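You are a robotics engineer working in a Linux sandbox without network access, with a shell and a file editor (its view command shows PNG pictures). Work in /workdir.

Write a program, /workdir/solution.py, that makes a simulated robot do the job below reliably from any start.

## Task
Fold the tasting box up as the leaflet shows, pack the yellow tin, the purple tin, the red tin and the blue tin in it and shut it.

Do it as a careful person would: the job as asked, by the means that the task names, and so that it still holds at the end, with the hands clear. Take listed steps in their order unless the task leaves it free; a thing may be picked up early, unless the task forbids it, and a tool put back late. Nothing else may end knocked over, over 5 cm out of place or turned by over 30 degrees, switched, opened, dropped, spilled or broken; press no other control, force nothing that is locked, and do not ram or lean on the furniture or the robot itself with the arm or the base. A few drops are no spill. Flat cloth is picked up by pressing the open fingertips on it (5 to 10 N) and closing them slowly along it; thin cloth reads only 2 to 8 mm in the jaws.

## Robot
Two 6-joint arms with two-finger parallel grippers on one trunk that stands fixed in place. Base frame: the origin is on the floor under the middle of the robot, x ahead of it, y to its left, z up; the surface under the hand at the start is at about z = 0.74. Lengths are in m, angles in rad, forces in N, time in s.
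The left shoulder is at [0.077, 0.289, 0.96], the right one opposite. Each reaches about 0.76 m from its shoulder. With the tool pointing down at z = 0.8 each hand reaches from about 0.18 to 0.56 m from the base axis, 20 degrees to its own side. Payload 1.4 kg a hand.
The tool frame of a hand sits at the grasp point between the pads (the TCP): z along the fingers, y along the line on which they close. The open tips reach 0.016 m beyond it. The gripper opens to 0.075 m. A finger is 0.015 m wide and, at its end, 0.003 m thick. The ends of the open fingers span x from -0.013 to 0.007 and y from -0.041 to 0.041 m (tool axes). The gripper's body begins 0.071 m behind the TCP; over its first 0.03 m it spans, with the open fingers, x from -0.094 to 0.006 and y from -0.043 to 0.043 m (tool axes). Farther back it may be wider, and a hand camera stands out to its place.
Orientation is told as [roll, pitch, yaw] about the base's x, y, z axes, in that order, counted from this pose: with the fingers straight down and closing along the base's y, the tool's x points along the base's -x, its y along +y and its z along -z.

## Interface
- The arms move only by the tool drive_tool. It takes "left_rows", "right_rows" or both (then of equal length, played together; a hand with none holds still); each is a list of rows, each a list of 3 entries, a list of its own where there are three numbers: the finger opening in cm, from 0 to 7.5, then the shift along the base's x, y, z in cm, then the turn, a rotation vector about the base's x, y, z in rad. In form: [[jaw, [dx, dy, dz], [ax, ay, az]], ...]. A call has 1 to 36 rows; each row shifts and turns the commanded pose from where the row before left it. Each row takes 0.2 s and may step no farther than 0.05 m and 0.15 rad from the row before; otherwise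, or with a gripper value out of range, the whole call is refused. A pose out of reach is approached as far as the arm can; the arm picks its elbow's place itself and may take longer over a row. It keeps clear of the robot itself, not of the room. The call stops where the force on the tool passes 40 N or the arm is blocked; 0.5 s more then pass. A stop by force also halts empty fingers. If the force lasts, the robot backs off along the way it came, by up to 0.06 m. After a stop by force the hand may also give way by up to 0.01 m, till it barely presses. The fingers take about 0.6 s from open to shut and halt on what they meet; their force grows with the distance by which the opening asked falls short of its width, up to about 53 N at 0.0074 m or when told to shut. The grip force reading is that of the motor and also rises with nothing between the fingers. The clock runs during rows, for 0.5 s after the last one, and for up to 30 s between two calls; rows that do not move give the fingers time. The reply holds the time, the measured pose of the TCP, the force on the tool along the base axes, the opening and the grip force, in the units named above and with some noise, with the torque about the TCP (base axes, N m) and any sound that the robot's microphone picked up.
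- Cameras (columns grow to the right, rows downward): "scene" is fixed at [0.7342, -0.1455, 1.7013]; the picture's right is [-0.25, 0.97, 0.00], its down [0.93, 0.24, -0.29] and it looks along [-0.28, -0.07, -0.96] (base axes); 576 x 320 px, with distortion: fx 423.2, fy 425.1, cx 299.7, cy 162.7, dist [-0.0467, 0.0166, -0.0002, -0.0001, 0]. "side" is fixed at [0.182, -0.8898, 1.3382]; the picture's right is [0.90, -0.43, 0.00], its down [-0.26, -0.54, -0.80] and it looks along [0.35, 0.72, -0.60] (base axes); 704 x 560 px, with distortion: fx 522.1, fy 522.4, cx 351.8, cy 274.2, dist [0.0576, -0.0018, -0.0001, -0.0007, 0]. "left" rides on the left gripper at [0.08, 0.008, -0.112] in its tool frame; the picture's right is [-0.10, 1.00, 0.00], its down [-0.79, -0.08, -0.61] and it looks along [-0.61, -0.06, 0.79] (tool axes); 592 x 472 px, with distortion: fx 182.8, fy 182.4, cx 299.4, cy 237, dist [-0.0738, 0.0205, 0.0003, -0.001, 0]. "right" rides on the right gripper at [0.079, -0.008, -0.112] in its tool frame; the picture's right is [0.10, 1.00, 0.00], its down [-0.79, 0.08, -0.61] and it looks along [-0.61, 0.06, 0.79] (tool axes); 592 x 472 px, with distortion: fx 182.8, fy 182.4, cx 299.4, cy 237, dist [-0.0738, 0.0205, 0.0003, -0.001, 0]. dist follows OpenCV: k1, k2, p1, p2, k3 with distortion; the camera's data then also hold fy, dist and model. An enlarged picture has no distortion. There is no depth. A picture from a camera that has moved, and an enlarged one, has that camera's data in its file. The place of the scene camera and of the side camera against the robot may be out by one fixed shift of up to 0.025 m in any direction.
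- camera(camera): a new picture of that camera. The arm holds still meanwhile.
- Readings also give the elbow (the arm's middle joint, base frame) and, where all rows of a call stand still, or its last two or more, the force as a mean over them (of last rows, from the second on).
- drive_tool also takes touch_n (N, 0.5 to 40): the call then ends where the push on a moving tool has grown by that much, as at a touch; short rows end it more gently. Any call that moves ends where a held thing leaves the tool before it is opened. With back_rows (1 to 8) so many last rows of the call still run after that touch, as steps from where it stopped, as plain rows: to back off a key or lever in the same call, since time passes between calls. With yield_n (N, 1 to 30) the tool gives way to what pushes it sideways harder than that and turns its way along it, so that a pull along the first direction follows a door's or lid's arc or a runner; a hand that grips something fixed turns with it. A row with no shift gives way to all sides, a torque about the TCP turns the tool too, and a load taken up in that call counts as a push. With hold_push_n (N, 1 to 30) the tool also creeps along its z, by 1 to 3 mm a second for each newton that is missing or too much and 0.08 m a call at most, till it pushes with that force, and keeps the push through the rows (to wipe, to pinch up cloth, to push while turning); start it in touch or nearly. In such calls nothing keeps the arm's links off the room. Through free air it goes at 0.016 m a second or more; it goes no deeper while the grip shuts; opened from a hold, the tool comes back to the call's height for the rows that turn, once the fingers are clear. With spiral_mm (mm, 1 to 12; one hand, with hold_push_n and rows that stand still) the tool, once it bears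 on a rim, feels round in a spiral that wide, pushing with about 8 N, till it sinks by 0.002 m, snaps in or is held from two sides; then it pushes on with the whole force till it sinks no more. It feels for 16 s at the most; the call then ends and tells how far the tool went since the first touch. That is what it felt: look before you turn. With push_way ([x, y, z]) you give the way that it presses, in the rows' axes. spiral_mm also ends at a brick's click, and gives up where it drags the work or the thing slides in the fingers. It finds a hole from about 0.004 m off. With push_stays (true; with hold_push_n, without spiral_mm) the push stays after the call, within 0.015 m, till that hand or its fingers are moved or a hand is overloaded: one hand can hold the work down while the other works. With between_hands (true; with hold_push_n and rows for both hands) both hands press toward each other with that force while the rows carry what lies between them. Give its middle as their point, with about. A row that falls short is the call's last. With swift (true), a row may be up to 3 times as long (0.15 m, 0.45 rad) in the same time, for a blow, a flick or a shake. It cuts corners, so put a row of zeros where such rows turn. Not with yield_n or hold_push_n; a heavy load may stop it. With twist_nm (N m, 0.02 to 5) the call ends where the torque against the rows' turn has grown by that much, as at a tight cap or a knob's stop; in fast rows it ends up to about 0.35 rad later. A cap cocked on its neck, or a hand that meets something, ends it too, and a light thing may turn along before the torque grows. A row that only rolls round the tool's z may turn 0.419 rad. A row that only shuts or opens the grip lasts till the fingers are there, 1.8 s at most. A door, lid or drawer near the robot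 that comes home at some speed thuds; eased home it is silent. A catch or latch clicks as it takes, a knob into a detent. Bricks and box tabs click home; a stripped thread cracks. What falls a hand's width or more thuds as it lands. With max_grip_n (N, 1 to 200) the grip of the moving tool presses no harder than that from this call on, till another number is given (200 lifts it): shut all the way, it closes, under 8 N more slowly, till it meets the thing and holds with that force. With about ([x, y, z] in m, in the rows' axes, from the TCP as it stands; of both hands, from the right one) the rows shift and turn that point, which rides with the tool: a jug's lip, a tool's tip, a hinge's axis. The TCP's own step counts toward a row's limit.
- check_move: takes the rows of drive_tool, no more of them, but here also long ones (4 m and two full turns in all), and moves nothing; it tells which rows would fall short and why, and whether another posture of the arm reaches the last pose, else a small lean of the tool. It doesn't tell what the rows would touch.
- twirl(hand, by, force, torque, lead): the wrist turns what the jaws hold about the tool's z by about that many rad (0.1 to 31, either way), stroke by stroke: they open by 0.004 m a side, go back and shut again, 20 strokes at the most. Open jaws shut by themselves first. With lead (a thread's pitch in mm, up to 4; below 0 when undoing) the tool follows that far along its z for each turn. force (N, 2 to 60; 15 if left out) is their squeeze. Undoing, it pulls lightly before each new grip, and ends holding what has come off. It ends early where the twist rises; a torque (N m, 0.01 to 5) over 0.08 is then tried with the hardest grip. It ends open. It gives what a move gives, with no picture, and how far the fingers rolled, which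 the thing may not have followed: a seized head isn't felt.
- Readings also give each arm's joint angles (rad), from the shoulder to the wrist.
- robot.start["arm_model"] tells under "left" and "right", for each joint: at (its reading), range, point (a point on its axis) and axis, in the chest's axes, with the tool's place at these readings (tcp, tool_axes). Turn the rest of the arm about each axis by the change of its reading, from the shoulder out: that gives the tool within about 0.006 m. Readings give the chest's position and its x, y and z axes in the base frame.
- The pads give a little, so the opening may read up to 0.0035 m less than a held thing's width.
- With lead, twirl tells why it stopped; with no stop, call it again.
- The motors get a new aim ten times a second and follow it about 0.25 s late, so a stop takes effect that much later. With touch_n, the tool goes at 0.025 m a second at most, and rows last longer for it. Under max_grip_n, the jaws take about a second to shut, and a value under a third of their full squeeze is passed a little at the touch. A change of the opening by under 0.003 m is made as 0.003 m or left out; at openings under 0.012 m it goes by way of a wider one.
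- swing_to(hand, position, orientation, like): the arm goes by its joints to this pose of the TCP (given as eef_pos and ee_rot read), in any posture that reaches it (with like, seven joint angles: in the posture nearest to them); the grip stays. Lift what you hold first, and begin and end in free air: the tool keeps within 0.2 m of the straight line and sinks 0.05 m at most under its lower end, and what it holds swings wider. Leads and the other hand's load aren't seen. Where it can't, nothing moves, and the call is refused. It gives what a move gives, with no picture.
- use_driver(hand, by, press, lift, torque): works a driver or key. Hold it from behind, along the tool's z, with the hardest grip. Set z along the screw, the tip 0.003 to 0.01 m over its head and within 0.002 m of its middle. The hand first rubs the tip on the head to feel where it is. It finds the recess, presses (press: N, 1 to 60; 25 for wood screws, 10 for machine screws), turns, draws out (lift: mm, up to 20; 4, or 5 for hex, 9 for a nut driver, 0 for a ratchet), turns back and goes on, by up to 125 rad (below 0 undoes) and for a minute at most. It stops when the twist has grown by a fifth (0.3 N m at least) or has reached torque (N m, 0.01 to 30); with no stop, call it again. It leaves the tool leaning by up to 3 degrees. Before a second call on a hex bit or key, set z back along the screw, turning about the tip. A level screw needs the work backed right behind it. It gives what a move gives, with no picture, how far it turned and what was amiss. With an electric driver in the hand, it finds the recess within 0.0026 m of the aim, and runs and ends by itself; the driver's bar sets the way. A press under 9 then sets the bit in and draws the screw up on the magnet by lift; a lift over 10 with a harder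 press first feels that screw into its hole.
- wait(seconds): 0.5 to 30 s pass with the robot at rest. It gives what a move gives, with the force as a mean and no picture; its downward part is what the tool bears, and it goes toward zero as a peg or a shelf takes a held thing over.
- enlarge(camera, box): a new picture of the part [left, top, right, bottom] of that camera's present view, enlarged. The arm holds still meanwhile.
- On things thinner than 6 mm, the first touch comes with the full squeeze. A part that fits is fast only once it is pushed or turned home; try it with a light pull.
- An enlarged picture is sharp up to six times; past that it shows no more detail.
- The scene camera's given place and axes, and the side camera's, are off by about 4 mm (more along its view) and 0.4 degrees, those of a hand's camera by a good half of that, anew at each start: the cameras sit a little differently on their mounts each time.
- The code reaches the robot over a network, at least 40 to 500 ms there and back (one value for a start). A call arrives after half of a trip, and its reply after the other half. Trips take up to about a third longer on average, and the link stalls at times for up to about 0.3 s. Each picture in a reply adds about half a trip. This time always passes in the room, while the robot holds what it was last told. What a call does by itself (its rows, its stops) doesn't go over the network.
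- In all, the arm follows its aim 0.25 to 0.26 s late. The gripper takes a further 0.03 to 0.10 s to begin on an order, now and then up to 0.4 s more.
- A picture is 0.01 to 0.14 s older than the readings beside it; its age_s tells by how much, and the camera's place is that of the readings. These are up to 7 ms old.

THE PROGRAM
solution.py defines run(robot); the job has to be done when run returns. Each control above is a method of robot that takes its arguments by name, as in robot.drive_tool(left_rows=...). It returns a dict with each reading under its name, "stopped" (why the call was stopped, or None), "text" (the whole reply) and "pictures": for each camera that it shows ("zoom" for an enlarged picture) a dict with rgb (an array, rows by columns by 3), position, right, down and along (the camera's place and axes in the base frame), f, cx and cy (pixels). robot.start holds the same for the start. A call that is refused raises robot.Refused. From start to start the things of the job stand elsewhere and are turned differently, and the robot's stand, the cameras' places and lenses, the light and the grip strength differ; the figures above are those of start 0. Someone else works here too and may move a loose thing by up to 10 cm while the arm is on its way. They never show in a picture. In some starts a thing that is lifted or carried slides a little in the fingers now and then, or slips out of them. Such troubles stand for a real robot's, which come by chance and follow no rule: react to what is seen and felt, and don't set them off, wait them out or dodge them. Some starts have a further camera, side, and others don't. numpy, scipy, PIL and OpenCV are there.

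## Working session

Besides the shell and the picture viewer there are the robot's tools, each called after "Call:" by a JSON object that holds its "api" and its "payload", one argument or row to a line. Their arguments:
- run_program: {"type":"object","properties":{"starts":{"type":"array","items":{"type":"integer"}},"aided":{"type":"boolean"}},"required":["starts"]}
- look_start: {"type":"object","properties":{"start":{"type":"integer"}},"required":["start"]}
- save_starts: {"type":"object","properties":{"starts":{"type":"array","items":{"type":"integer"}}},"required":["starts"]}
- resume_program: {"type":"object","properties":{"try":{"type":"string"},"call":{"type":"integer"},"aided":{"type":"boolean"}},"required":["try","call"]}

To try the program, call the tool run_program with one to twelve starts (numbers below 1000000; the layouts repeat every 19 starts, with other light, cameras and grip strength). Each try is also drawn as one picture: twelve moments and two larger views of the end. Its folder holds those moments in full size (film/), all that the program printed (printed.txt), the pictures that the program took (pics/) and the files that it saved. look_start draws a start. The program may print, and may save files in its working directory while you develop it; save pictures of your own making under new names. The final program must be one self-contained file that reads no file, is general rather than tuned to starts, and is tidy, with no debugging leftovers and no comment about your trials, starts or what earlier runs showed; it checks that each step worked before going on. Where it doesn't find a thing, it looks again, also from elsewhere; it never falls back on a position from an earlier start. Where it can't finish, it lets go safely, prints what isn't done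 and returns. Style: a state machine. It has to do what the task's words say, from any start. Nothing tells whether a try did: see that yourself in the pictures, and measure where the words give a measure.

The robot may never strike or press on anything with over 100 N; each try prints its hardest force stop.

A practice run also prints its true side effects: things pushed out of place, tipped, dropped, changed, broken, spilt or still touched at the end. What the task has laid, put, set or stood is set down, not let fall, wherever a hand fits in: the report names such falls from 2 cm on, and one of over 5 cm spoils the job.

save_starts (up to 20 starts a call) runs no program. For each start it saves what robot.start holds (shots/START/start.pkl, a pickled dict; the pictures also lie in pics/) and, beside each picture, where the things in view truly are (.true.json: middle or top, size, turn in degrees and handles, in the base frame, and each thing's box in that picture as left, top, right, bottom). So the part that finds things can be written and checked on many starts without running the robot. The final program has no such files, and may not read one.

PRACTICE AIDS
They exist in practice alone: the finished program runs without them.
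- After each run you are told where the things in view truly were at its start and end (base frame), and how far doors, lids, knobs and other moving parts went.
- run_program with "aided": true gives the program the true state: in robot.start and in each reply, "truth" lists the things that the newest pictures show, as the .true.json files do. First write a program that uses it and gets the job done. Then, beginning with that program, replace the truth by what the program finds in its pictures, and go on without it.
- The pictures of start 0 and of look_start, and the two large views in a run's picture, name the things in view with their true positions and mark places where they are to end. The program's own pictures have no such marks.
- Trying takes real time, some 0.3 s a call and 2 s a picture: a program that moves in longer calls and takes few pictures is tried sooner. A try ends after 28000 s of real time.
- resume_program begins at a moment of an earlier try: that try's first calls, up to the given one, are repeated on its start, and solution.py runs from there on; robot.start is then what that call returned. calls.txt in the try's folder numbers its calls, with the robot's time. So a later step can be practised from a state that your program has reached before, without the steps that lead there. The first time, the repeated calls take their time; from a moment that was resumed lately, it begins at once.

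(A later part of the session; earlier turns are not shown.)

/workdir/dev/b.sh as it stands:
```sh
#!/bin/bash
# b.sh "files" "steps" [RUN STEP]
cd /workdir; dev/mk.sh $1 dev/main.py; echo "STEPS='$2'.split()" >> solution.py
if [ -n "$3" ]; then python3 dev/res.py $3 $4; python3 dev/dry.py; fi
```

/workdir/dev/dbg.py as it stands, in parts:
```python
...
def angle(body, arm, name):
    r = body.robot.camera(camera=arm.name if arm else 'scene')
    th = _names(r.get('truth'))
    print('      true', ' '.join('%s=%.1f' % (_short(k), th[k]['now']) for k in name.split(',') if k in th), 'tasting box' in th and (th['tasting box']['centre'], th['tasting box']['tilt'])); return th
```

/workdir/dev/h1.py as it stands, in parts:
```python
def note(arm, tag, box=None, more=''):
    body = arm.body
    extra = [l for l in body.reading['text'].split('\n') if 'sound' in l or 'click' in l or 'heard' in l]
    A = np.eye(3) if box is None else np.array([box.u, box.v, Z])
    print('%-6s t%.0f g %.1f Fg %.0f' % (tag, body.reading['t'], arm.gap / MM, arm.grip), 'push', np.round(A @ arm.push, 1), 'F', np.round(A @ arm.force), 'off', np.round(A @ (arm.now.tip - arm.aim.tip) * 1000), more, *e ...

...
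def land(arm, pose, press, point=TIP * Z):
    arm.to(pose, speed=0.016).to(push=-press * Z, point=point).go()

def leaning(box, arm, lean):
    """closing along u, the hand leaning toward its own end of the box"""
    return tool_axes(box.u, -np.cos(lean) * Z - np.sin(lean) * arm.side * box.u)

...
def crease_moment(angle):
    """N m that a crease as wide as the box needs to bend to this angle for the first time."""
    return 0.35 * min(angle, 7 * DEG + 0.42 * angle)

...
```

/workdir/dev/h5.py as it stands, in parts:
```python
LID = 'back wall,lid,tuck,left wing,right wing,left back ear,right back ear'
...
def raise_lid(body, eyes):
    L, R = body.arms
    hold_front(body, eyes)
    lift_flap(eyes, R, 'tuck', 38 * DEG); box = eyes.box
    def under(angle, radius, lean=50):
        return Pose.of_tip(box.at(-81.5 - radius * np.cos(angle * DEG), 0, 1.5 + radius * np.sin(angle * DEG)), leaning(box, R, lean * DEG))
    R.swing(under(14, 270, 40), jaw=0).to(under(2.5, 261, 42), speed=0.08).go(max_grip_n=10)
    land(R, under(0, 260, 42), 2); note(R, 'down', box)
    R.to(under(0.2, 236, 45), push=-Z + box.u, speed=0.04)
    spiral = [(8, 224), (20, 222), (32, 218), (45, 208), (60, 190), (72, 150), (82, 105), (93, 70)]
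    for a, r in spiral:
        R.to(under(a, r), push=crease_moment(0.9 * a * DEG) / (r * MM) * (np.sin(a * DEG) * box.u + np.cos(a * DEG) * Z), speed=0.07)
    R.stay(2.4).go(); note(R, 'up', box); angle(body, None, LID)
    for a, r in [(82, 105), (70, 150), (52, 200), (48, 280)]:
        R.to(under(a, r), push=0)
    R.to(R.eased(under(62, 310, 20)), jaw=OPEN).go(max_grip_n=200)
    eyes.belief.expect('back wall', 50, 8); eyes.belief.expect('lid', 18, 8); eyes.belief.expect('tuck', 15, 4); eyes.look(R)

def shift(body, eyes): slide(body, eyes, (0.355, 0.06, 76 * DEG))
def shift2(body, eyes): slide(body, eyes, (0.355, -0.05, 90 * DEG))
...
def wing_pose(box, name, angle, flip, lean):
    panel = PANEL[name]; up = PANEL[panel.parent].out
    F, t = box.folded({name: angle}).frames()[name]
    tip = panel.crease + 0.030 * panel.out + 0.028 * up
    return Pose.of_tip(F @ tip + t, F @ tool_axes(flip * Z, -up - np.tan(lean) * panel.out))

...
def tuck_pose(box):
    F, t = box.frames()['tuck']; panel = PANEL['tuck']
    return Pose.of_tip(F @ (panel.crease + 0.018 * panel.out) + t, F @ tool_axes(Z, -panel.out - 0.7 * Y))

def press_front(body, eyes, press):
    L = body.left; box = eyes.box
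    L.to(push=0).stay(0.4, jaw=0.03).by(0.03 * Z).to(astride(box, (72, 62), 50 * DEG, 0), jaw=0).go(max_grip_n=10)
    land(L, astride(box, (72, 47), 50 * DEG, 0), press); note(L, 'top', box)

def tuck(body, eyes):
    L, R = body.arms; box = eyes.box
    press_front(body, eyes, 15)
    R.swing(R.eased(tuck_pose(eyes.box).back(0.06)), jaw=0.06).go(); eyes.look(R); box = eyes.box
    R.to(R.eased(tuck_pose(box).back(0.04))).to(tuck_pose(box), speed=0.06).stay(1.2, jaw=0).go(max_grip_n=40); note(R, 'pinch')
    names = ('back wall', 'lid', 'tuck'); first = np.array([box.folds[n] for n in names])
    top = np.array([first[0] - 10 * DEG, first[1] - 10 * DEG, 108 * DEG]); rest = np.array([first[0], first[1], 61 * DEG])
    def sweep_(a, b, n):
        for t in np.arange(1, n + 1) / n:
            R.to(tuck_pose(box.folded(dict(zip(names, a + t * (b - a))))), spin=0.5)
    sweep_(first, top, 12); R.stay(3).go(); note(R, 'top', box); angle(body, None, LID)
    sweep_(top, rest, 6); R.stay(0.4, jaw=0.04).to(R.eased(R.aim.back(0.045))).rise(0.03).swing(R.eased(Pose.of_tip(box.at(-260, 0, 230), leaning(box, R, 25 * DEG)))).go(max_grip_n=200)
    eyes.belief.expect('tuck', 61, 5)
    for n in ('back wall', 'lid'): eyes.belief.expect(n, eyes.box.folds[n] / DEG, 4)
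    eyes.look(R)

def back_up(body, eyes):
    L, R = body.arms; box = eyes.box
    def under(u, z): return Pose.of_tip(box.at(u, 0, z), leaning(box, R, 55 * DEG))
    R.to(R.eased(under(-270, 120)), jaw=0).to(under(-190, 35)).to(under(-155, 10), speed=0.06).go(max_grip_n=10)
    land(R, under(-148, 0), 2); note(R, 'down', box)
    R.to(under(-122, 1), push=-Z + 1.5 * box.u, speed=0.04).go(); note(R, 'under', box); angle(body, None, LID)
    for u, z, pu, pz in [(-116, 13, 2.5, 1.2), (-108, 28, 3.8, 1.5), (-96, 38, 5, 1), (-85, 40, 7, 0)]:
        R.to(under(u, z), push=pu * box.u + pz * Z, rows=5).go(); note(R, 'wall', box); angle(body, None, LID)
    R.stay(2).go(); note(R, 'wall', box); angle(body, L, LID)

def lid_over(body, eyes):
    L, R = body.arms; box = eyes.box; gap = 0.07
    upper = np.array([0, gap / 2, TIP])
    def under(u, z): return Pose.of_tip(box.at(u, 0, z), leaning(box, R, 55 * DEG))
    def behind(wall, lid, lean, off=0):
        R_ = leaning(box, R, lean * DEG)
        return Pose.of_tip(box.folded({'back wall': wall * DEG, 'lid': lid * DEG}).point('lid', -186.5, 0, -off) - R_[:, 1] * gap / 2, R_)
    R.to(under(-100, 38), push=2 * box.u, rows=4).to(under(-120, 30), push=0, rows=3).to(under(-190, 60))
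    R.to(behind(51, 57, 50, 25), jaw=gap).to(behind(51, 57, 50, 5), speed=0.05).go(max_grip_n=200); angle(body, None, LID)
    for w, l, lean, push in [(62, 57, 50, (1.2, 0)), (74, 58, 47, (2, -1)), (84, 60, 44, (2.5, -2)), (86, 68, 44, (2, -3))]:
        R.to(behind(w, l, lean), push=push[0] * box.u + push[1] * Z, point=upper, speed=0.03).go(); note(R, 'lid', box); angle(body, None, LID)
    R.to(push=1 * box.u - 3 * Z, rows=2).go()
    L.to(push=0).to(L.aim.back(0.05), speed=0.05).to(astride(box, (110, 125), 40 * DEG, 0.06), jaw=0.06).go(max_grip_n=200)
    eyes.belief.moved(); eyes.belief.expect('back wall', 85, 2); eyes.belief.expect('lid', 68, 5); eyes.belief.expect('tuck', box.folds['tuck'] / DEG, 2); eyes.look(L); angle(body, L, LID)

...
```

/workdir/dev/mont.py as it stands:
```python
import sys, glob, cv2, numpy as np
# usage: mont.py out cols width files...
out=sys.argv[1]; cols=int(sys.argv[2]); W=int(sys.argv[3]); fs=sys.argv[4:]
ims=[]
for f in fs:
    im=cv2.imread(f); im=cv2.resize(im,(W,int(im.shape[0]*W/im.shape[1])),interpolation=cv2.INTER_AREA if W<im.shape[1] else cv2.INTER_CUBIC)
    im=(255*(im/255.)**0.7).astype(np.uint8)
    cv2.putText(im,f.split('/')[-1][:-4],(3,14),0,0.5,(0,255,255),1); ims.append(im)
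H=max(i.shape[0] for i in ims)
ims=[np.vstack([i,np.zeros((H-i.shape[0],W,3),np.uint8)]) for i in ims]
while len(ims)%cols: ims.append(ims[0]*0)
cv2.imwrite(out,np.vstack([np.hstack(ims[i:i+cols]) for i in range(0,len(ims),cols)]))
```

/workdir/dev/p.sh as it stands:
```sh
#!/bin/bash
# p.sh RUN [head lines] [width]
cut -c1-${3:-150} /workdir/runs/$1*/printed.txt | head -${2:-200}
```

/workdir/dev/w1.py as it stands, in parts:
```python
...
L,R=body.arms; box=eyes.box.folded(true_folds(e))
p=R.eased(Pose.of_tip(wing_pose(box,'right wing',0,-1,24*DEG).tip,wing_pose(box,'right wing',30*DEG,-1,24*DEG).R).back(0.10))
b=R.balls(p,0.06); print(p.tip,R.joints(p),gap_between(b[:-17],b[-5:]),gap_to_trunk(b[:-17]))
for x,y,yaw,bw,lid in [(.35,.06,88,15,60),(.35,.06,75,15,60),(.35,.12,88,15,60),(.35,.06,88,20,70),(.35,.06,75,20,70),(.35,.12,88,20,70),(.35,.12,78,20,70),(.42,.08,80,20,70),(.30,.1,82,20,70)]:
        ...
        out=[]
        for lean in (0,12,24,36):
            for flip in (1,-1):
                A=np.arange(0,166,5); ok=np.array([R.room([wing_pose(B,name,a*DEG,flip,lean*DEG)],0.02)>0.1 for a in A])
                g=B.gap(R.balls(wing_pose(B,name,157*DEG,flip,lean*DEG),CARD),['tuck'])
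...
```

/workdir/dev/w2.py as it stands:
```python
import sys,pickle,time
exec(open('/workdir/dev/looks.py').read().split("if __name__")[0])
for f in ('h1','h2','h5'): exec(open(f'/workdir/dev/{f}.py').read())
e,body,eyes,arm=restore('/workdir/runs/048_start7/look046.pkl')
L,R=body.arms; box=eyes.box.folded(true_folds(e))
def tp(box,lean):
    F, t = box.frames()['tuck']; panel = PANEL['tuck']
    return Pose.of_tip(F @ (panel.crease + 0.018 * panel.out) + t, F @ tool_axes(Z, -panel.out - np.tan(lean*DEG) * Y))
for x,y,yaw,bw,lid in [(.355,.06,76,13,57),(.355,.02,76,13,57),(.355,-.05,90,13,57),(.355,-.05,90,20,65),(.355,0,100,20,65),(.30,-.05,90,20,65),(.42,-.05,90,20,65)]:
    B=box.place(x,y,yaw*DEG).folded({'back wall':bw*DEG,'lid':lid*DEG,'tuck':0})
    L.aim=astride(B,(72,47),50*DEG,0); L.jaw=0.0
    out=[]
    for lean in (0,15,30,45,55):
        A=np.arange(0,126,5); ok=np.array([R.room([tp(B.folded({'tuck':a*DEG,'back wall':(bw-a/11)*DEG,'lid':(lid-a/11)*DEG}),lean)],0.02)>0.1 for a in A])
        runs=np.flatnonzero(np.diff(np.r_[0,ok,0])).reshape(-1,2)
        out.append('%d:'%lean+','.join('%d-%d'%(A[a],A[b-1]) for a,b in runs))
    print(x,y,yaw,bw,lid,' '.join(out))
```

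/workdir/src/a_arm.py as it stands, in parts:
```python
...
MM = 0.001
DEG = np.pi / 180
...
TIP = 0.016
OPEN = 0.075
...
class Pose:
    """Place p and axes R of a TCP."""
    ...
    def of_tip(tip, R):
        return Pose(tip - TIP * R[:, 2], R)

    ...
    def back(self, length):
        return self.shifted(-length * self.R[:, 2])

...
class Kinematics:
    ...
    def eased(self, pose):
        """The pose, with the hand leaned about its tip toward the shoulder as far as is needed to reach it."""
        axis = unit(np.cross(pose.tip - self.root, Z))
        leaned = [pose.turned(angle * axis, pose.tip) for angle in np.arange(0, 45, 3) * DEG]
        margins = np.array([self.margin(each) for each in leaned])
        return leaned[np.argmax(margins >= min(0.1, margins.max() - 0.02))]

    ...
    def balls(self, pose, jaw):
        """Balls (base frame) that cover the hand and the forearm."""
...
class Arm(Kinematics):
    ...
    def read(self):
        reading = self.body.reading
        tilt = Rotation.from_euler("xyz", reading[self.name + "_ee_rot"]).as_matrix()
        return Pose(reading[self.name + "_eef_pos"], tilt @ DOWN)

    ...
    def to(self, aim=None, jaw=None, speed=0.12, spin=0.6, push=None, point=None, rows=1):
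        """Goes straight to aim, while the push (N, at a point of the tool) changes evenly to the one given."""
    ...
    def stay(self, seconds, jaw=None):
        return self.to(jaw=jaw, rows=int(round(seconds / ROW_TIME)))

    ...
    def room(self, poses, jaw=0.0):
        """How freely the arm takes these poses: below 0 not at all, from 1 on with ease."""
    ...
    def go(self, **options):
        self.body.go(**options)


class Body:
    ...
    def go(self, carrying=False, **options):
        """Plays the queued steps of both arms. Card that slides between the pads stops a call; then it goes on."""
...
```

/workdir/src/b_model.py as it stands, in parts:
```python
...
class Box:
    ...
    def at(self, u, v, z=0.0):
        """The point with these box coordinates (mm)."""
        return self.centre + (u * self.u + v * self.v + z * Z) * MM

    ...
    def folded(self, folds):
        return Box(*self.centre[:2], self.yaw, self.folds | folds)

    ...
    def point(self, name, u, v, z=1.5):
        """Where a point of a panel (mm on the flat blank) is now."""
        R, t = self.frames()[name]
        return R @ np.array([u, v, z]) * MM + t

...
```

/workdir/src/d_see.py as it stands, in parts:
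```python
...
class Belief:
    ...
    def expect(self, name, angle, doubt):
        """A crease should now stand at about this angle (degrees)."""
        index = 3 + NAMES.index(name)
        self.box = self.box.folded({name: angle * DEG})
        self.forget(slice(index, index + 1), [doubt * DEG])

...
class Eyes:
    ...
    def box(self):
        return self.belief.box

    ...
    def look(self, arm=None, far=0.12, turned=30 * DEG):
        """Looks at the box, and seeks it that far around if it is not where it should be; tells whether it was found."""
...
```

```bash
cd /workdir && python3 - <<'E'
s=open('dev/w1.py').read()
a=s.index('for x,y,yaw,bw,lid in'); b=s.index('\n',a)
s=s[:a]+"for x,y,yaw,bw,lid in [(.355,.06,76,44,18),(.355,.02,80,44,18),(.355,.06,85,44,18),(.355,.06,76,48,24),(.355,.1,85,48,24),(.355,0.06,85,36,16)]:"+s[b:]
s=s.replace("p=R.eased","#p=R.eased").replace("b=R.balls(p","#b=R.balls(p").replace("(0,12,24,36)","(0,12,24)")
s=s.replace("R.room([wing_pose(B,name,a*DEG,flip,lean*DEG)],0.02)","R.room([wing_pose(B,name,a*DEG,flip,lean*DEG)],0.02)")
open('dev/w1.py','w').write(s)
s=open('dev/w2.py').read()
a=s.index('for x,y,yaw,bw,lid in'); b=s.index('\n',a)
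s=s[:a]+"for x,y,yaw,bw,lid in [(.355,.06,76,44,18),(.355,.06,85,44,18),(.355,.02,80,44,18),(.355,-.05,90,44,18),(.355,-.05,90,48,24),(.355,0.06,85,36,16)]:"+s[b:]
open('dev/w2.py','w').write(s)
E
python3 dev/w1.py; python3 dev/w2.py
```

```text
0.355 0.06 76 44 18
    l 0+:0-160 0-:100-165 12+:0-165 12-:100-165 24+:0-15,45-165 24-:110-165
    r 0+:0-60 0-:0-165 12+:0-50 12-:0-165 24+:0-40 24-:0-165
0.355 0.02 80 44 18
    l 0+:0-145 0-:85-165 12+:0-155 12-:90-165 24+:55-160 24-:95-165
    r 0+:0-80 0-:10-165 12+:0-70 12-:0-165 24+:0-60 24-:0-165
0.355 0.06 85 44 18
    l 0+:0-145 0-:90-165 12+:0-155 12-:90-165 24+:70-160 24-:95-165
    r 0+:0-80 0-:15-165 12+:0-70 12-:0-165 24+:0-65 24-:0-165
0.355 0.06 76 48 24
    l 0+:0-165 0-:105-165 12+:0-165 12-:110-165 24+:90-165 24-:115-165
    r 0+:0-55 0-:0-165 12+:0-45 12-:0-165 24+:0-35 24-:0-165
0.355 0.1 85 48 24
    l 0+:0-155 0-:100-165 12+:75-160 12-:105-165 24+:100-165 24-:110-165
    r 0+:0-65 0-:0-165 12+:0-60 12-:0-165 24+:0-50 24-:0-165
0.355 0.06 85 36 16
    l 0+:0-140 0-:80-165 12+:0-150 12-:80-165 24+:50-160 24-:85-165
    r 0+:0-90 0-:20-165 12+:0-85 12-:5-165 24+:0-75 24-:5-165
0.355 0.06 76 44 18 0:0-65 15:0-75 30:0-90 45:0-100 55:0-110
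0.355 0.06 85 44 18 0:0-65 15:0-85 30:0-105 45:0-120 55:0-125
0.355 0.02 80 44 18 0:0-70 15:0-90 30:0-105 45:0-120 55:0-120
0.355 -0.05 90 44 18 0:0-100 15:0-120 30:0-125 45:0-125 55:0-125
0.355 -0.05 90 48 24 0:0-70 15:0-95 30:0-115 45:0-120 55:0-125
0.355 0.06 85 36 16 0:0-95 15:0-110 30:0-125 45:0-125 55:0-100
```

```bash
cd /workdir && python3 - <<'E'
s=open('dev/h5.py').read()
a=s.index('    R.to(under(0.2, 236, 45)'); b=s.index('def shift(')
s=s[:a]+'''    R.to(under(0.2, 228, 45), push=-Z + box.u, speed=0.04)
    def on_lid(wall, lid, s, off=0):
        return Pose.of_tip(box.folded({'back wall': wall * DEG, 'lid': lid * DEG, 'tuck': 0}).point('lid', -131.5 - s, 0, -2 - off), leaning(box, R, 52 * DEG))
    def pushed(wall, lid, s, rub=0):
        total = (wall + lid) * DEG; force = crease_moment(wall * DEG) / (s * MM + 0.05 * np.cos(lid * DEG))
        return force * (np.sin(total) * box.u + np.cos(total) * Z + rub * (np.cos(total) * box.u - np.sin(total) * Z))
    for wall, lid, s, rub in [(5, 4, 172, 0), (12, 10, 172, 0), (21, 17, 172, 0), (30, 25, 172, 0), (38, 32, 170, 0), (35, 35, 110, 0.8), (33, 37, 55, 0.8)]:
        R.to(on_lid(wall, lid, s), push=pushed(wall, lid, s, rub), speed=0.07)
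    R.go(); note(R, 'in', box); angle(body, None, LID)
    for wall, lid in [(50, 36), (66, 37), (81, 38)]:
        R.to(on_lid(wall, lid, 55), push=pushed(wall, lid, 55), speed=0.05)
    R.stay(3).go(); note(R, 'up', box); angle(body, None, LID)
    R.to(on_lid(62, 27, 55), push=pushed(25, 27, 55), speed=0.05).to(on_lid(44, 17, 55, 8), push=0, speed=0.05).to(R.aim.back(0.11))
    R.to(R.eased(Pose.of_tip(box.at(-300, 0, 150), leaning(box, R, 45 * DEG)))).to(R.eased(Pose.of_tip(box.at(-280, 0, 230), leaning(box, R, 25 * DEG))), jaw=OPEN).go(max_grip_n=200)
    eyes.belief.expect('back wall', 44, 5); eyes.belief.expect('lid', 17, 5); eyes.belief.expect('tuck', 18, 4); eyes.look(R)

'''+s[b:]
s=s.replace("108 * DEG]); rest = np.array([first[0], first[1], 61 * DEG])","102 * DEG]); rest = np.array([first[0], first[1], 56 * DEG])").replace("R.stay(3).go(); note(R, 'top', box); angle(body, None, LID)\n    sweep_","R.stay(1).go(); note(R, 'top', box); angle(body, None, LID)\n    sweep_").replace("expect('tuck', 61, 5)","expect('tuck', 56, 5)")
a=s.index("    def under(u, z): return Pose.of_tip(box.at(u, 0, z), leaning(box, R, 55 * DEG))\n    def behind"); b=s.index("    R.to(push=1 * box.u - 3 * Z, rows=2)")
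s=s[:a]+'''    def behind(wall, lid, lean, off=0):
        R_ = leaning(box, R, lean * DEG)
        return Pose.of_tip(box.folded({'back wall': wall * DEG, 'lid': lid * DEG}).point('lid', -183.5, 0, -off) - R_[:, 1] * gap / 2, R_)
    wall, lid = box.folds['back wall'] / DEG, box.folds['lid'] / DEG
    R.to(R.eased(Pose.of_tip(box.at(-300, 0, 150), leaning(box, R, 45 * DEG))), jaw=gap).to(behind(wall, lid, 56, 5).back(0.09)).to(behind(wall, lid, 56, 5), speed=0.06).go(max_grip_n=200); angle(body, None, LID)
    for w, l, lean, push in [(60, 25, 54, (1.1, 0)), (75, 33, 51, (2, -0.7)), (88, 42, 47, (2.5, -2)), (90, 54, 44, (2.2, -3)), (89, 66, 44, (2, -4))]:
        R.to(behind(w, l, lean), push=push[0] * box.u + push[1] * Z, point=upper, speed=0.03).go(); note(R, 'lid', box); angle(body, None, LID)
'''+s[b:]
s=s.replace("R.to(push=1 * box.u - 3 * Z, rows=2)","R.to(push=1.5 * box.u - 4.5 * Z, rows=2)")
open('dev/h5.py','w').write(s)
E
dev/b.sh "dev/h1.py dev/h2.py dev/h3.py dev/h4.py dev/h5.py" "pack sync raise_lid shift wings shift2 tuck lid_over" 046 pack | cut -c1-120 | grep -v ' g '
```

```text
/workdir/runs/046_start7 445.9
209 445.9 s drive_tool
210 446.2 s camera
SAVED sync t445.9
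SAVED raise_lid t489.0
SAVED shift t496.9
left wing from 0 flip 1 lean 12 to 157 merit 0.9
right wing from 0 flip -1 lean 24 to 157 merit 1.0
SAVED wings t537.3
SAVED shift2 t545.2
SAVED tuck t564.6
SAVED lid_over t578.8

dry: calls 47 pics 24 t 579
```

Call:
{"api": "resume_program", "payload": {
  "try": "046_start7",
  "call": 210,
  "aided": true
}}

```text
start 7: the program ran to its end; ended at 617 s after 71 calls; force stops 0; side effects: tasting box lid is still touched; picture: runs/051_start7/film.png
truly, at the start (base frame, m): tasting box middle [0.398, -0.071, 0.741], turned 160.0 degrees; tin middle [0.63, 0.222, 0.756], turned 114.0 degrees; tasting box inside top [0.397, -0.072, 0.743], turned 160.0 degrees; tin middle [0.432, 0.213, 0.756], turned -101.0 degrees; tin middle [0.398, 0.382, 0.756], turned 32.0 degrees; tin middle [0.54, 0.317, 0.756], turned -172.0 degrees; tasting box right side middle [0.297, -0.034, 0.741], turned to -0.0 degrees (shut 90.0, open 0.0); tasting box right back ear middle [0.261, -0.134, 0.741], turned to 0.0 degrees (shut 90.0, open 0.0); tasting box right front ear middle [0.334, 0.067, 0.741], turned to -0.0 degrees (shut 90.0, open 0.0); tasting box back wall middle [0.361, -0.171, 0.741], turned to -0.0 degrees (shut 90.0, open 0.0); tasting box front wall middle [0.434, 0.03, 0.741], turned to -0.0 degrees (shut 90.0, open 0.0); tasting box right lid wing middle [0.235, -0.237, 0.741], turned to 0.0 degrees (shut 90.0, open 0.0); tasting box wall top middle [0.444, 0.056, 0.741], turned to -0.0 degrees (shut 90.0, open 0.0); tasting box inner wall middle [0.453, 0.083, 0.741], turned to -0.0 degrees (shut 90.0, open 0.0); tasting box lid middle [0.327, -0.267, 0.741], turned to -0.0 degrees (shut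 90.0, open 0.0); tasting box left side middle [0.498, -0.107, 0.741], turned to -0.0 degrees (shut 90.0, open 0.0)
truly, at the end (base frame, m): tasting box middle [0.363, 0.052, 0.741], turned -180.0 degrees; tin middle [0.394, 0.016, 0.759], turned 88.0 degrees; tasting box inside top [0.363, 0.051, 0.743], turned -180.0 degrees; tin middle [0.33, 0.011, 0.759], turned -70.0 degrees; tin middle [0.397, 0.064, 0.759], turned 72.0 degrees; tin middle [0.329, 0.075, 0.759], turned 141.0 degrees; tasting box lid middle [0.363, -0.095, 0.836], turned to 50.8 degrees (shut 90.0, open 0.0); tasting box wall top middle [0.363, 0.131, 0.791], turned to 92.5 degrees (shut 90.0, open 0.0); tasting box back wall middle [0.363, -0.052, 0.752], turned to 24.3 degrees (shut 90.0, open 0.0); tasting box inner wall middle [0.363, 0.127, 0.767], turned to 86.7 degrees (shut 90.0, open 0.0); tasting box front wall middle [0.363, 0.134, 0.767], turned to 89.4 degrees (shut 90.0, open 0.0); tasting box right lid wing middle [0.286, -0.077, 0.844], turned to 89.5 degrees (shut 90.0, open 0.0); tasting box left lid wing middle [0.441, -0.077, 0.844], turned to 88.8 degrees (shut 90.0, open 0.0); tasting box right front ear middle [0.311, 0.13, 0.767], turned to 89.6 degrees (shut 90.0, open 0.0); tasting box right back ear middle [0.31, -0.029, 0.767], turned to 84.7 degrees (shut 90.0, open 0.0); tasting box left back ear middle [0.417, -0.028, 0.767], turned to 85.3 degrees (shut 90.0, open 0.0)
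truly, parts that move: tasting box right side turns from 90 (shut) to 0 (open) degrees: -0 at the start, -0 to 90.1 on the way, 89.6 at the end; tasting box right back ear turns from 90 (shut) to 0 (open) degrees: 0 at the start, 0 to 102 on the way, 84.7 at the end; tasting box right front ear turns from 90 (shut) to 0 (open) degrees: -0 at the start, -0 to 90.1 on the way, 89.6 at the end; tasting box back wall turns from 90 (shut) to 0 (open) degrees: -0 at the start, -0 to 47.7 on the way, 24.3 at the end; tasting box front wall turns from 90 (shut) to 0 (open) degrees: -0 at the start, -0 to 90.5 on the way, 89.4 at the end; tasting box right lid wing turns from 90 (shut) to 0 (open) degrees: 0 at the start, 0 to 155 on the way, 89.5 at the end; tasting box wall top turns from 90 (shut) to 0 (open) degrees: -0 at the start, -0 to 93.3 on the way, 92.5 at the end; tasting box inner wall turns from 90 (shut) to 0 (open) degrees: -0 at the start, -0 to 87.7 on the way, 86.7 at the end
VED shift t506.3
left wing from 0 flip 1 lean 12 to 157 merit 1.0
  look42 r q0.64 0.365 0.080 76 err 3 6 -0 tilt 0 l=33~1/41
pinch  t516 g 1.9 Fg 54 push [0. 0. 0.] F [-1.  1.  1.] off [-0. -2.  2.] 
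top    t526 g 1.9 Fg 54 push [0. 0. 0.] F [ 1. -0.  0.] off [-0. -1.  1.] 
      true l=48.8 t=-8.7 lw=154.0 rw=0.0 ([0.365, 0.072, 0.741], 0)
  look43 r q0.68 0.363 0.079 76 err -1 7 -1 tilt 0 t=18~1/-1 lw=93~5/90
right wing from 0 flip -1 lean 12 to 157 merit 0.7
  look44 r q0.57 0.358 0.074 77 err -6 2 -0 tilt 0 lw=92~5/?
pinch  t542 g 2.2 Fg 55 push [0. 0. 0.] F [-1.  0.  0.] off [ 0. -1.  0.] 
top    t552 g 2.2 Fg 54 push [0. 0. 0.] F [-1.  1.  0.] off [-0.  2.  1.] 
      true l=39.4 t=-12.8 rw=155.0 ([0.363, 0.073, 0.741], 0)
  look45 r q0.74 0.358 0.074 77 err -5 1 -0 tilt 0 t=5~1/-3 rw=92~2/90 lw=91~2/?
SAVED wings t557.5
drag   t567 g 8.9 Fg 37 push [ 0.  0. -1.] F [-1. -3.  1.] off [-1. -2.  2.] 
  look46 r q0.79 0.349 -0.047 89 err -11 3 0 tilt 0 
SAVED shift2 t568.5
top    t576 g 0.0 Fg 0 push [  0.   0. -15.] F [-1.  0. 17.] off [-1. -1.  4.] 
  look47 r q0.80 0.353 -0.043 89 err -7 7 -0 tilt 0 
pinch  t584 g 2.4 Fg 34 push [0. 0. 0.] F [-0. -0.  0.] off [ 0. -1. -1.] 
top    t590 g 2.4 Fg 33 push [0. 0. 0.] F [-2.  1.  0.] off [-0. -1.  1.] 
      true bw=4.6 l=36.3 t=99.2 lw=89.7 rw=90.4 ([0.361, -0.05, 0.741], 0)
  look48 r q0.84 0.354 -0.044 89 err -7 6 -0 tilt 0 t=50~1/53
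SAVED tuck t596.2
      true bw=15.4 l=41.5 t=52.6 lw=89.7 rw=90.4 ([0.361, -0.05, 0.741], 0)
lid    t604 g 70.2 Fg 0 push [1.1 0.  0. ] F [0. 3. 0.] off [-2.  0. -1.] 
      true bw=32.3 l=70.0 lw=89.7 rw=90.4 lbe=85.3 rbe=84.8 ([0.361, -0.05, 0.741], 0)
lid    t606 g 69.9 Fg 0 push [ 2.   0.  -0.7] F [-8.  0.  3.] off [-12.  -1.   1.] 
      true bw=39.4 l=76.0 lw=89.6 rw=90.3 lbe=98.2 rbe=98.8 ([0.361, -0.049, 0.742], 0)
lid    t608 g 70.2 Fg 1 push [ 2.5  0.  -2. ] F [-5.  1.  6.] off [-3. -5.  7.] 
      true bw=40.2 l=75.5 lw=89.0 rw=89.7 lbe=101.1 rbe=100.6 ([0.363, -0.013, 0.741], 0)
lid    t610 g 70.2 Fg 0 push [ 2.2  0.  -3. ] F [-6.  1.  6.] off [-3. -4. 12.] 
      true bw=40.2 l=75.5 lbe=101.9 rbe=101.4 ([0.362, -0.001, 0.741], 0)
lid    t612 g 70.2 Fg 1 push [ 2.  0. -4.] F [-8. -0.  9.] off [-3. -5. 15.] 
      true bw=39.6 l=76.0 lbe=102.1 rbe=101.5 ([0.362, 0.006, 0.741], 0)
  look49 l q0.41 0.354 -0.044 89 err -9 -96 -1 tilt 0 bw=85~2/24 l=68~5/51
      true bw=24.3 l=50.8 lw=88.8 rw=89.5 lbe=85.3 rbe=84.7 ([0.363, 0.052, 0.741], 0)
SAVED lid_over t615.9
```

```bash
cd /workdir && dev/p.sh 051 17; ls runs/051_start7/pics | grep png | head -8; python3 dev/mont.py dev/m.png 3 420 $(ls runs/051_start7/pics/*.png | sed -n 4,6p)
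```

```text
SAVED sync t445.9
front  t451 g 8.9 Fg 37 push [0. 0. 0.] F [ 1. -0.  1.] off [ 1. -1.  2.] 
  look38 r q0.89 0.356 -0.081 84 err -7 1 -0 tilt 0 
down   t458 a 17.4 z 2.4 psi -2.2 g 70.2 Fg 0 F -4 22
roll   t468 a -0.7 z 4.3 psi 39.8 g 38.3 Fg 13 F 4 21
  look39 r q0.91 0.357 -0.081 84 err -6 1 -0 tilt 0 t=23~2/20
down   t478 g 6.5 Fg 0 push [ 0.  0. -2.] F [2. 2. 6.] off [-4. -2.  3.] 
in     t485 g 0.0 Fg 5 push [ 1.6 -0.  -0.5] F [-0. -0.  2.] off [ 3. -2.  6.] 
      true bw=22.9 l=55.1 t=20.9 lw=0.1 rw=0.0 lbe=85.3 ([0.363, -0.082, 0.741], 0)
up     t491 g 0.0 Fg 6 push [ 2.3 -0.  -1.3] F [-1. -1.  0.] off [-0.  1. -2.] 
      true bw=47.7 l=82.0 lw=0.1 rw=0.0 lbe=86.8 rbe=86.6 ([0.363, -0.082, 0.741], 0)
  look40 r q0.75 0.357 -0.102 84 err -6 -20 0 tilt 0 bw=32~2/19 l=29~2/? t=15~1/21
SAVED raise_lid t496.4
drag   t505 g 8.9 Fg 37 push [ 0.  0. -1.] F [-1. -2.  2.] off [-3.  1.  1.] 
  look41 r q0.61 0.366 0.093 76 err 4 19 0 tilt 0 
SAVED shift t506.3
left wing from 0 flip 1 lean 12 to 157 merit 1.0
261_left.png
265_right.png
274_right.png
278_scene.png
280_scene.png
282_right.png
286_right.png
288_right.png
```

View /workdir/dev/m.png

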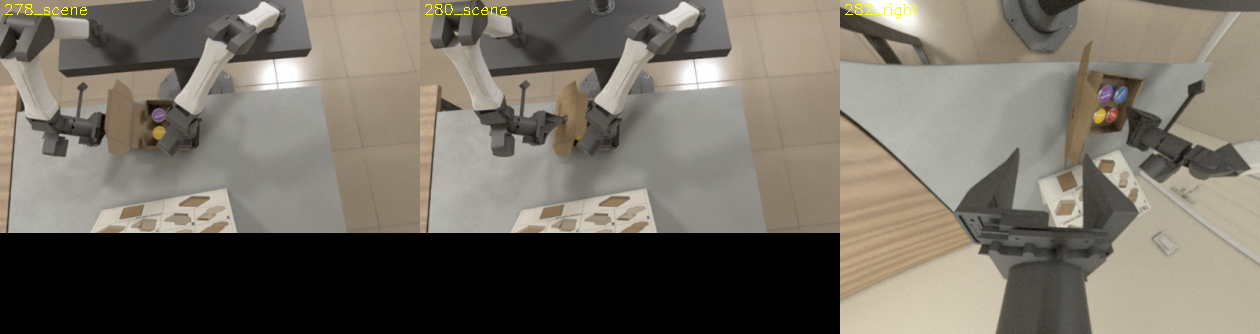

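```bash
cd /workdir && python3 - <<'E'
s=open('dev/h5.py').read()
s=s.replace("expect('back wall', 44, 5); eyes.belief.expect('lid', 17, 5); eyes.belief.expect('tuck', 18, 4)","expect('back wall', 20, 4); eyes.belief.expect('lid', 42, 4); eyes.belief.expect('tuck', 20, 4)")
s=s.replace("-panel.out - 0.7 * Y","-panel.out - 1.0 * Y").replace("press_front(body, eyes, 15)","press_front(body, eyes, 25)")
s=s.replace("first[0] - 10 * DEG, first[1] - 10 * DEG, 102","first[0] - 11 * DEG, first[1] - 11 * DEG, 104").replace("56 * DEG])","55 * DEG])")
a=s.index("def back_up"); b=s.index("    L.to(push=0).to(L.aim.back(0.05), speed=0.05)")
s=s[:a]+'''def back_up(body, eyes):
    L, R = body.arms; box = eyes.box
    def under(u, z): return Pose.of_tip(box.at(u, 0, z), leaning(box, R, 58 * DEG))
    R.to(R.eased(under(-290, 120)), jaw=0).to(under(-200, 38)).to(under(-155, 10), speed=0.06).go(max_grip_n=10)
    land(R, under(-148, 0), 2); note(R, 'down', box)
    R.to(under(-122, 1), push=-Z + 1.5 * box.u, speed=0.04)
    for u, z, pu, pz in [(-116, 13, 2.5, 1.2), (-108, 28, 3.8, 1.5), (-96, 38, 5, 1), (-85, 40, 6.5, 0)]:
        R.to(under(u, z), push=pu * box.u + pz * Z, rows=5)
    R.stay(3).go(); note(R, 'wall', box); angle(body, None, LID)
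    R.to(under(-100, 38), push=2 * box.u, rows=4).to(under(-120, 30), push=0, rows=3).to(under(-160, 45)).go()

def lid_over(body, eyes):
    L, R = body.arms; box = eyes.box; gap = 0.07
    lower = np.array([0, -gap / 2, TIP])
    def behind(wall, lean, off=0):
        R_ = leaning(box, R, lean * DEG)
        return Pose.of_tip(box.folded({'back wall': wall * DEG}).point('back wall', -121.5, 0, -off) + R_[:, 1] * gap / 2, R_)
    R.to(behind(51, 80).back(0.05), jaw=gap).go(max_grip_n=200); angle(body, None, LID)
    for w, lean, push in [(51, 80, (0.5, 0)), (62, 78, (2.2, 0)), (74, 72, (4, 0)), (86, 62, (6, -0.5)), (90, 48, (7, -1)), (90, 34, (7, -2))]:
        R.to(behind(w, lean), push=push[0] * box.u + push[1] * Z, point=lower, speed=0.03, spin=0.3).go(); note(R, 'lid', box); angle(body, None, LID)
    R.to(behind(85, 36), push=1.5 * box.u - 2 * Z, point=np.array([0, 0.01, TIP]), rows=4).go(); note(R, 'lid', box); angle(body, None, LID)
'''+s[b:]
open('dev/h5.py','w').write(s)
E
dev/b.sh "dev/h1.py dev/h2.py dev/h3.py dev/h4.py dev/h5.py" "wings tuck back_up lid_over shut" 051 wings | cut -c1-120 | grep -v ' g '
```

```text
/workdir/runs/051_start7 557.5
251 557.5 s drive_tool
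252 557.8 s camera
!! right [ 0.302 -0.161  0.85 ] [0.411 0.025 0.177] [ 1.004  0.555  1.927  1.124 -0.987  1.142]
SAVED tuck t581.5
SAVED back_up t598.0
!! right [ 0.332 -0.036  0.808] [-0.001  0.058  0.185] [ 0.282  0.937  2.514 -1.536  1.031  1.272]
!! right [ 0.335 -0.025  0.806] [-0.007  0.061  0.174] [ 0.315  0.951  2.489 -1.542  1.     1.293]
SAVED lid_over t611.9
dry: calls 32 pics 27 t 636
```

Call:
{"api": "resume_program", "payload": {
  "try": "051_start7",
  "call": 252,
  "aided": true
}}

```text
start 7: the program ran to its end; ended at 678 s after 60 calls; force stops 0; side effects: none; picture: runs/052_start7/film.png
truly, at the start (base frame, m): tasting box middle [0.398, -0.071, 0.741], turned 160.0 degrees; tin middle [0.63, 0.222, 0.756], turned 114.0 degrees; tasting box inside top [0.397, -0.072, 0.743], turned 160.0 degrees; tin middle [0.432, 0.213, 0.756], turned -101.0 degrees; tin middle [0.398, 0.382, 0.756], turned 32.0 degrees; tin middle [0.54, 0.317, 0.756], turned -172.0 degrees; tasting box right side middle [0.297, -0.034, 0.741], turned to -0.0 degrees (shut 90.0, open 0.0); tasting box right back ear middle [0.261, -0.134, 0.741], turned to 0.0 degrees (shut 90.0, open 0.0); tasting box right front ear middle [0.334, 0.067, 0.741], turned to -0.0 degrees (shut 90.0, open 0.0); tasting box back wall middle [0.361, -0.171, 0.741], turned to -0.0 degrees (shut 90.0, open 0.0); tasting box front wall middle [0.434, 0.03, 0.741], turned to -0.0 degrees (shut 90.0, open 0.0); tasting box right lid wing middle [0.235, -0.237, 0.741], turned to 0.0 degrees (shut 90.0, open 0.0); tasting box wall top middle [0.444, 0.056, 0.741], turned to -0.0 degrees (shut 90.0, open 0.0); tasting box inner wall middle [0.453, 0.083, 0.741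], turned to -0.0 degrees (shut 90.0, open 0.0); tasting box lid middle [0.327, -0.267, 0.741], turned to -0.0 degrees (shut 90.0, open 0.0); tasting box left side middle [0.498, -0.107, 0.741], turned to -0.0 degrees (shut 90.0, open 0.0)
truly, at the end (base frame, m): tasting box middle [0.364, 0.075, 0.741], turned 167.0 degrees; tin middle [0.387, 0.039, 0.759], turned 74.0 degrees; tasting box inside top [0.363, 0.073, 0.743], turned 167.0 degrees; tin middle [0.324, 0.048, 0.759], turned -83.0 degrees; tin middle [0.398, 0.093, 0.759], turned 53.0 degrees; tin middle [0.339, 0.112, 0.759], turned 127.0 degrees; tasting box wall top middle [0.381, 0.151, 0.791], turned to 93.9 degrees (shut 90.0, open 0.0); tasting box lid middle [0.362, 0.068, 0.788], turned to 94.9 degrees (shut 90.0, open 0.0); tasting box inner wall middle [0.381, 0.147, 0.766], turned to 85.3 degrees (shut 90.0, open 0.0); tasting box front wall middle [0.382, 0.154, 0.767], turned to 89.5 degrees (shut 90.0, open 0.0); tasting box lid flap middle [0.379, 0.143, 0.764], turned to 84.8 degrees (shut 90.0, open 0.0); tasting box back wall middle [0.345, -0.006, 0.767], turned to 87.6 degrees (shut 90.0, open 0.0); tasting box right front ear middle [0.33, 0.163, 0.767], turned to 89.6 degrees (shut 90.0, open 0.0); tasting box left back ear middle [0.398, -0.014, 0.767], turned to 89.4 degrees (shut 90.0, open 0.0); tasting box right back ear middle [0.294, 0.01, 0.767], turned to 89.4 degrees (shut 90.0, open 0.0); tasting box left lid wing middle [0.438, 0.053, 0.769], turned to 88.8 degrees (shut 90.0, open 0.0)
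truly, parts that move: tasting box right side turns from 90 (shut) to 0 (open) degrees: -0 at the start, -0 to 90.1 on the way, 89.8 at the end; tasting box right back ear turns from 90 (shut) to 0 (open) degrees: 0 at the start, 0 to 90.1 on the way, 89.4 at the end; tasting box right front ear turns from 90 (shut) to 0 (open) degrees: -0 at the start, -0 to 89.8 on the way, 89.6 at the end; tasting box back wall turns from 90 (shut) to 0 (open) degrees: -0 at the start, -0 to 90.5 on the way, 87.6 at the end; tasting box front wall turns from 90 (shut) to 0 (open) degrees: -0 at the start, -0 to 89.8 on the way, 89.5 at the end; tasting box right lid wing turns from 90 (shut) to 0 (open) degrees: 0 at the start, 0 to 155 on the way, 89.3 at the end; tasting box wall top turns from 90 (shut) to 0 (open) degrees: -0 at the start, -0 to 95 on the way, 93.9 at the end; tasting box inner wall turns from 90 (shut) to 0 (open) degrees: -0 at the start, -0 to 87.7 on the way, 85.3 at the end
w=86.2 l=71.7 t=53.7 lw=89.7 rw=90.4 lbe=89.4 rbe=89.4 ([0.364, 0.073, 0.741], 0)
SAVED lid_over t624.0
corner t628 g 48.6 Fg 0 push [0. 0. 0.] F [1. 2. 0.] off [-1.  0.  2.] 
      true bw=86.2 l=71.7 t=53.7 lw=89.7 rw=90.4 lbe=89.4 rbe=89.4 ([0.364, 0.073, 0.741], 0)
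tuck   t630 g 44.6 Fg 0 push [-2.  -0.  -1.8] F [ 0. -3.  1.] off [-3.  0.  0.] 
back   t630 g 69.9 Fg 0 push [ 1.8  0.  -2. ] F [-1.  1. -0.] off [-1. -1. -3.] 
      true bw=85.8 l=77.0 t=58.2 lw=89.4 lbe=89.3 rbe=89.3 ([0.364, 0.072, 0.741], 0)
tuck   t632 g 41.6 Fg 1 push [-3.5 -0.  -2.3] F [2. 0. 0.] off [-2.  1. -0.] 
back   t632 g 69.9 Fg 1 push [ 3.1  0.  -2. ] F [-1. -0. -0.] off [-1.  0. -3.] 
      true bw=85.8 l=77.4 t=69.1 lw=89.3 lbe=89.3 rbe=89.3 ([0.363, 0.071, 0.741], 0)
tuck   t634 g 38.1 Fg 2 push [-4.5 -0.  -2.6] F [ 3. -0.  1.] off [-1.  0. -1.] 
back   t634 g 69.9 Fg 1 push [ 4.  0. -2.] F [-3.  1. -1.] off [-2.  1. -3.] 
      true bw=85.9 l=78.4 t=82.3 lw=89.2 lbe=89.3 rbe=89.3 ([0.363, 0.07, 0.741], 0)
tuck   t636 g 34.3 Fg 2 push [-5.  -0.  -2.7] F [ 6. -1.  4.] off [ 1.  1. -0.] 
back   t636 g 69.9 Fg 1 push [ 4.5  0.  -2. ] F [-4.  0.  1.] off [-2.  0. -3.] 
      true bw=86.0 l=79.0 t=90.8 lw=89.1 lbe=89.3 rbe=89.3 ([0.363, 0.07, 0.741], 0)
tuck   t639 g 34.3 Fg 2 push [-5.  -0.  -2.3] F [ 5. -2.  1.] off [-1.  1. -2.] 
back   t639 g 69.9 Fg 1 push [ 4.5  0.  -2. ] F [-3. -0. -1.] off [-2.  0. -3.] 
      true bw=86.4 l=82.3 t=98.5 lw=88.8 lbe=89.4 rbe=89.4 ([0.363, 0.069, 0.741], 0)
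tuck   t641 g 34.3 Fg 1 push [-5. -0. -2.] F [ 5. -0.  1.] off [-1.  1. -2.] 
back   t641 g 69.9 Fg 2 push [ 4.5  0.  -2. ] F [-2.  0.  0.] off [-2.  0. -3.] 
      true bw=86.8 l=85.6 t=98.5 lw=88.8 lbe=89.4 rbe=89.4 ([0.363, 0.069, 0.741], 0)
free   t643 g 42.1 Fg 0 push [-1. -0. -2.] F [-1.  1.  0.] off [-4.  2. -6.] 
      true bw=86.8 l=85.4 t=91.4 lw=88.8 lbe=89.4 rbe=89.4 ([0.364, 0.074, 0.741], 0)
press  t646 g 42.1 Fg 0 push [ 0.  0. -5.] F [1. 2. 2.] off [-3.  0. -4.] 
      true bw=87.6 l=94.9 t=84.8 lw=88.8 lbe=89.4 rbe=89.4 ([0.364, 0.075, 0.741], 0)
press  t650 g 42.1 Fg 0 push [  0.   0. -12.] F [ 1. -0. 10.] off [-3.  0. -5.] 
      true bw=87.6 l=94.9 t=84.8 lw=88.8 lbe=89.4 rbe=89.4 ([0.364, 0.075, 0.741], 0)
      true l=94.9 t=84.8 lw=88.8 rw=89.3 ([0.364, 0.075, 0.741], 0)
      true bw=87.6 l=94.9 t=84.8 lw=88.8 lbe=89.4 rbe=89.4 ([0.364, 0.075, 0.741], 0)
      true bw=87.6 l=94.9 t=84.8 lw=88.8 lbe=89.4 rbe=89.4 ([0.364, 0.075, 0.741], 0)
[]
SAVED shut t656.0
```

```bash
cd /workdir && dev/p.sh 052 32 | grep -v '^ *true.*xx'; python3 dev/mont.py dev/m.png 2 600 $(ls runs/052_start7/pics/*scene.png | tail -1) $(ls runs/052_start7/pics/*left.png | tail -1)
```

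```text
top    t564 g 0.0 Fg 0 push [  0.   0. -25.] F [-2.  2. 26.] off [-1. -1.  4.] 
  look46 r q0.86 0.360 0.076 76 err -3 3 -1 tilt 0 wt=90~1/95
pinch  t574 g 2.4 Fg 34 push [0. 0. 0.] F [0. 1. 1.] off [-0. -2. -1.] 
!! right [ 0.301 -0.157  0.85 ] [0.355 0.025 0.172] [ 1.011  0.587  1.884  1.18  -0.979  1.184]
top    t580 g 2.4 Fg 33 push [0. 0. 0.] F [0. 2. 1.] off [ 1. -1.  3.] 
      true bw=3.1 l=35.9 t=101.4 lw=89.8 rw=90.4 ([0.364, 0.073, 0.741], 0)
  look47 r q0.82 0.360 0.077 77 err -4 4 -0 tilt 0 t=52~1/54
SAVED tuck t586.8
down   t593 g 0.0 Fg 28 push [ 0.  0. -2.] F [-2.  1.  4.] off [-2. -0.  4.] 
wall   t602 g 0.0 Fg 28 push [6.5 0.  0. ] F [-5. -0.  0.] off [-0. -3.  3.] 
      true bw=90.5 l=42.5 t=53.8 lbe=90.1 rbe=90.1 ([0.364, 0.073, 0.742], 0)
SAVED back_up t605.4
      true bw=47.5 l=42.5 lw=89.7 rw=90.4 lbe=86.7 rbe=86.7 ([0.364, 0.073, 0.741], 0)
!! right [ 0.335 -0.028  0.807] [-0.002  0.061  0.176] [ 0.307  0.945  2.493 -1.537  1.006  1.289]
lid    t610 g 69.7 Fg 0 push [0.5 0.  0. ] F [-1.  1.  2.] off [-2.  0.  1.] 
      true bw=55.4 l=51.3 lw=89.7 rw=90.4 lbe=87.4 rbe=87.4 ([0.364, 0.073, 0.741], 0)
lid    t611 g 69.9 Fg 0 push [2.2 0.  0. ] F [-2.  0. -2.] off [-1. -0.  1.] 
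      true bw=62.1 l=49.0 lw=89.7 rw=90.4 lbe=87.8 rbe=87.8 ([0.364, 0.073, 0.741], 0)
lid    t613 g 69.9 Fg 0 push [4. 0. 0.] F [-1.  1. -1.] off [0. 0. 1.] 
      true bw=76.9 l=48.6 lw=89.7 rw=90.4 lbe=88.8 rbe=88.8 ([0.364, 0.073, 0.742], 0)
lid    t614 g 69.9 Fg 1 push [ 6.   0.  -0.5] F [-4.  1. -1.] off [ 1. -2.  2.] 
      true bw=90.5 l=48.7 t=53.8 lw=89.7 lbe=90.0 rbe=90.0 ([0.364, 0.073, 0.742], 0)
lid    t617 g 70.2 Fg 2 push [ 7.  0. -1.] F [-6.  1. -1.] off [-1. -2. -0.] 
      true bw=90.5 l=50.3 t=53.8 lw=89.7 lbe=90.0 rbe=90.0 ([0.364, 0.073, 0.742], 0)
lid    t619 g 70.2 Fg 2 push [ 7.  0. -2.] F [-6.  1. -0.] off [-0. -2.  0.] 
      true bw=90.5 l=65.8 t=53.8 lw=89.7 lbe=90.0 rbe=90.0 ([0.364, 0.073, 0.742], 0)
lid    t620 g 69.7 Fg 0 push [ 1.5 -0.  -2. ] F [ 2. -2.  1.] off [-2. -2. -4.] 
      true bw=86.1 l=72.2 t=53.8 lw=89.7 lbe=89.4 rbe=89.4 ([0.364, 0.073, 0.741], 0)
  look48 l q0.76 0.356 0.075 77 err -8 2 -0 tilt 0 l=69~2/72 rbe=85~1/89
      true bw=86.2 l=71.7 t=53.7 lw=89.7 rw=90.4 lbe=89.4 rbe=89.4 ([0.364, 0.073, 0.741], 0)
SAVED lid_over t624.0
corner t628 g 48.6 Fg 0 push [0. 0. 0.] F [1. 2. 0.] off [-1.  0.  2.] 
```

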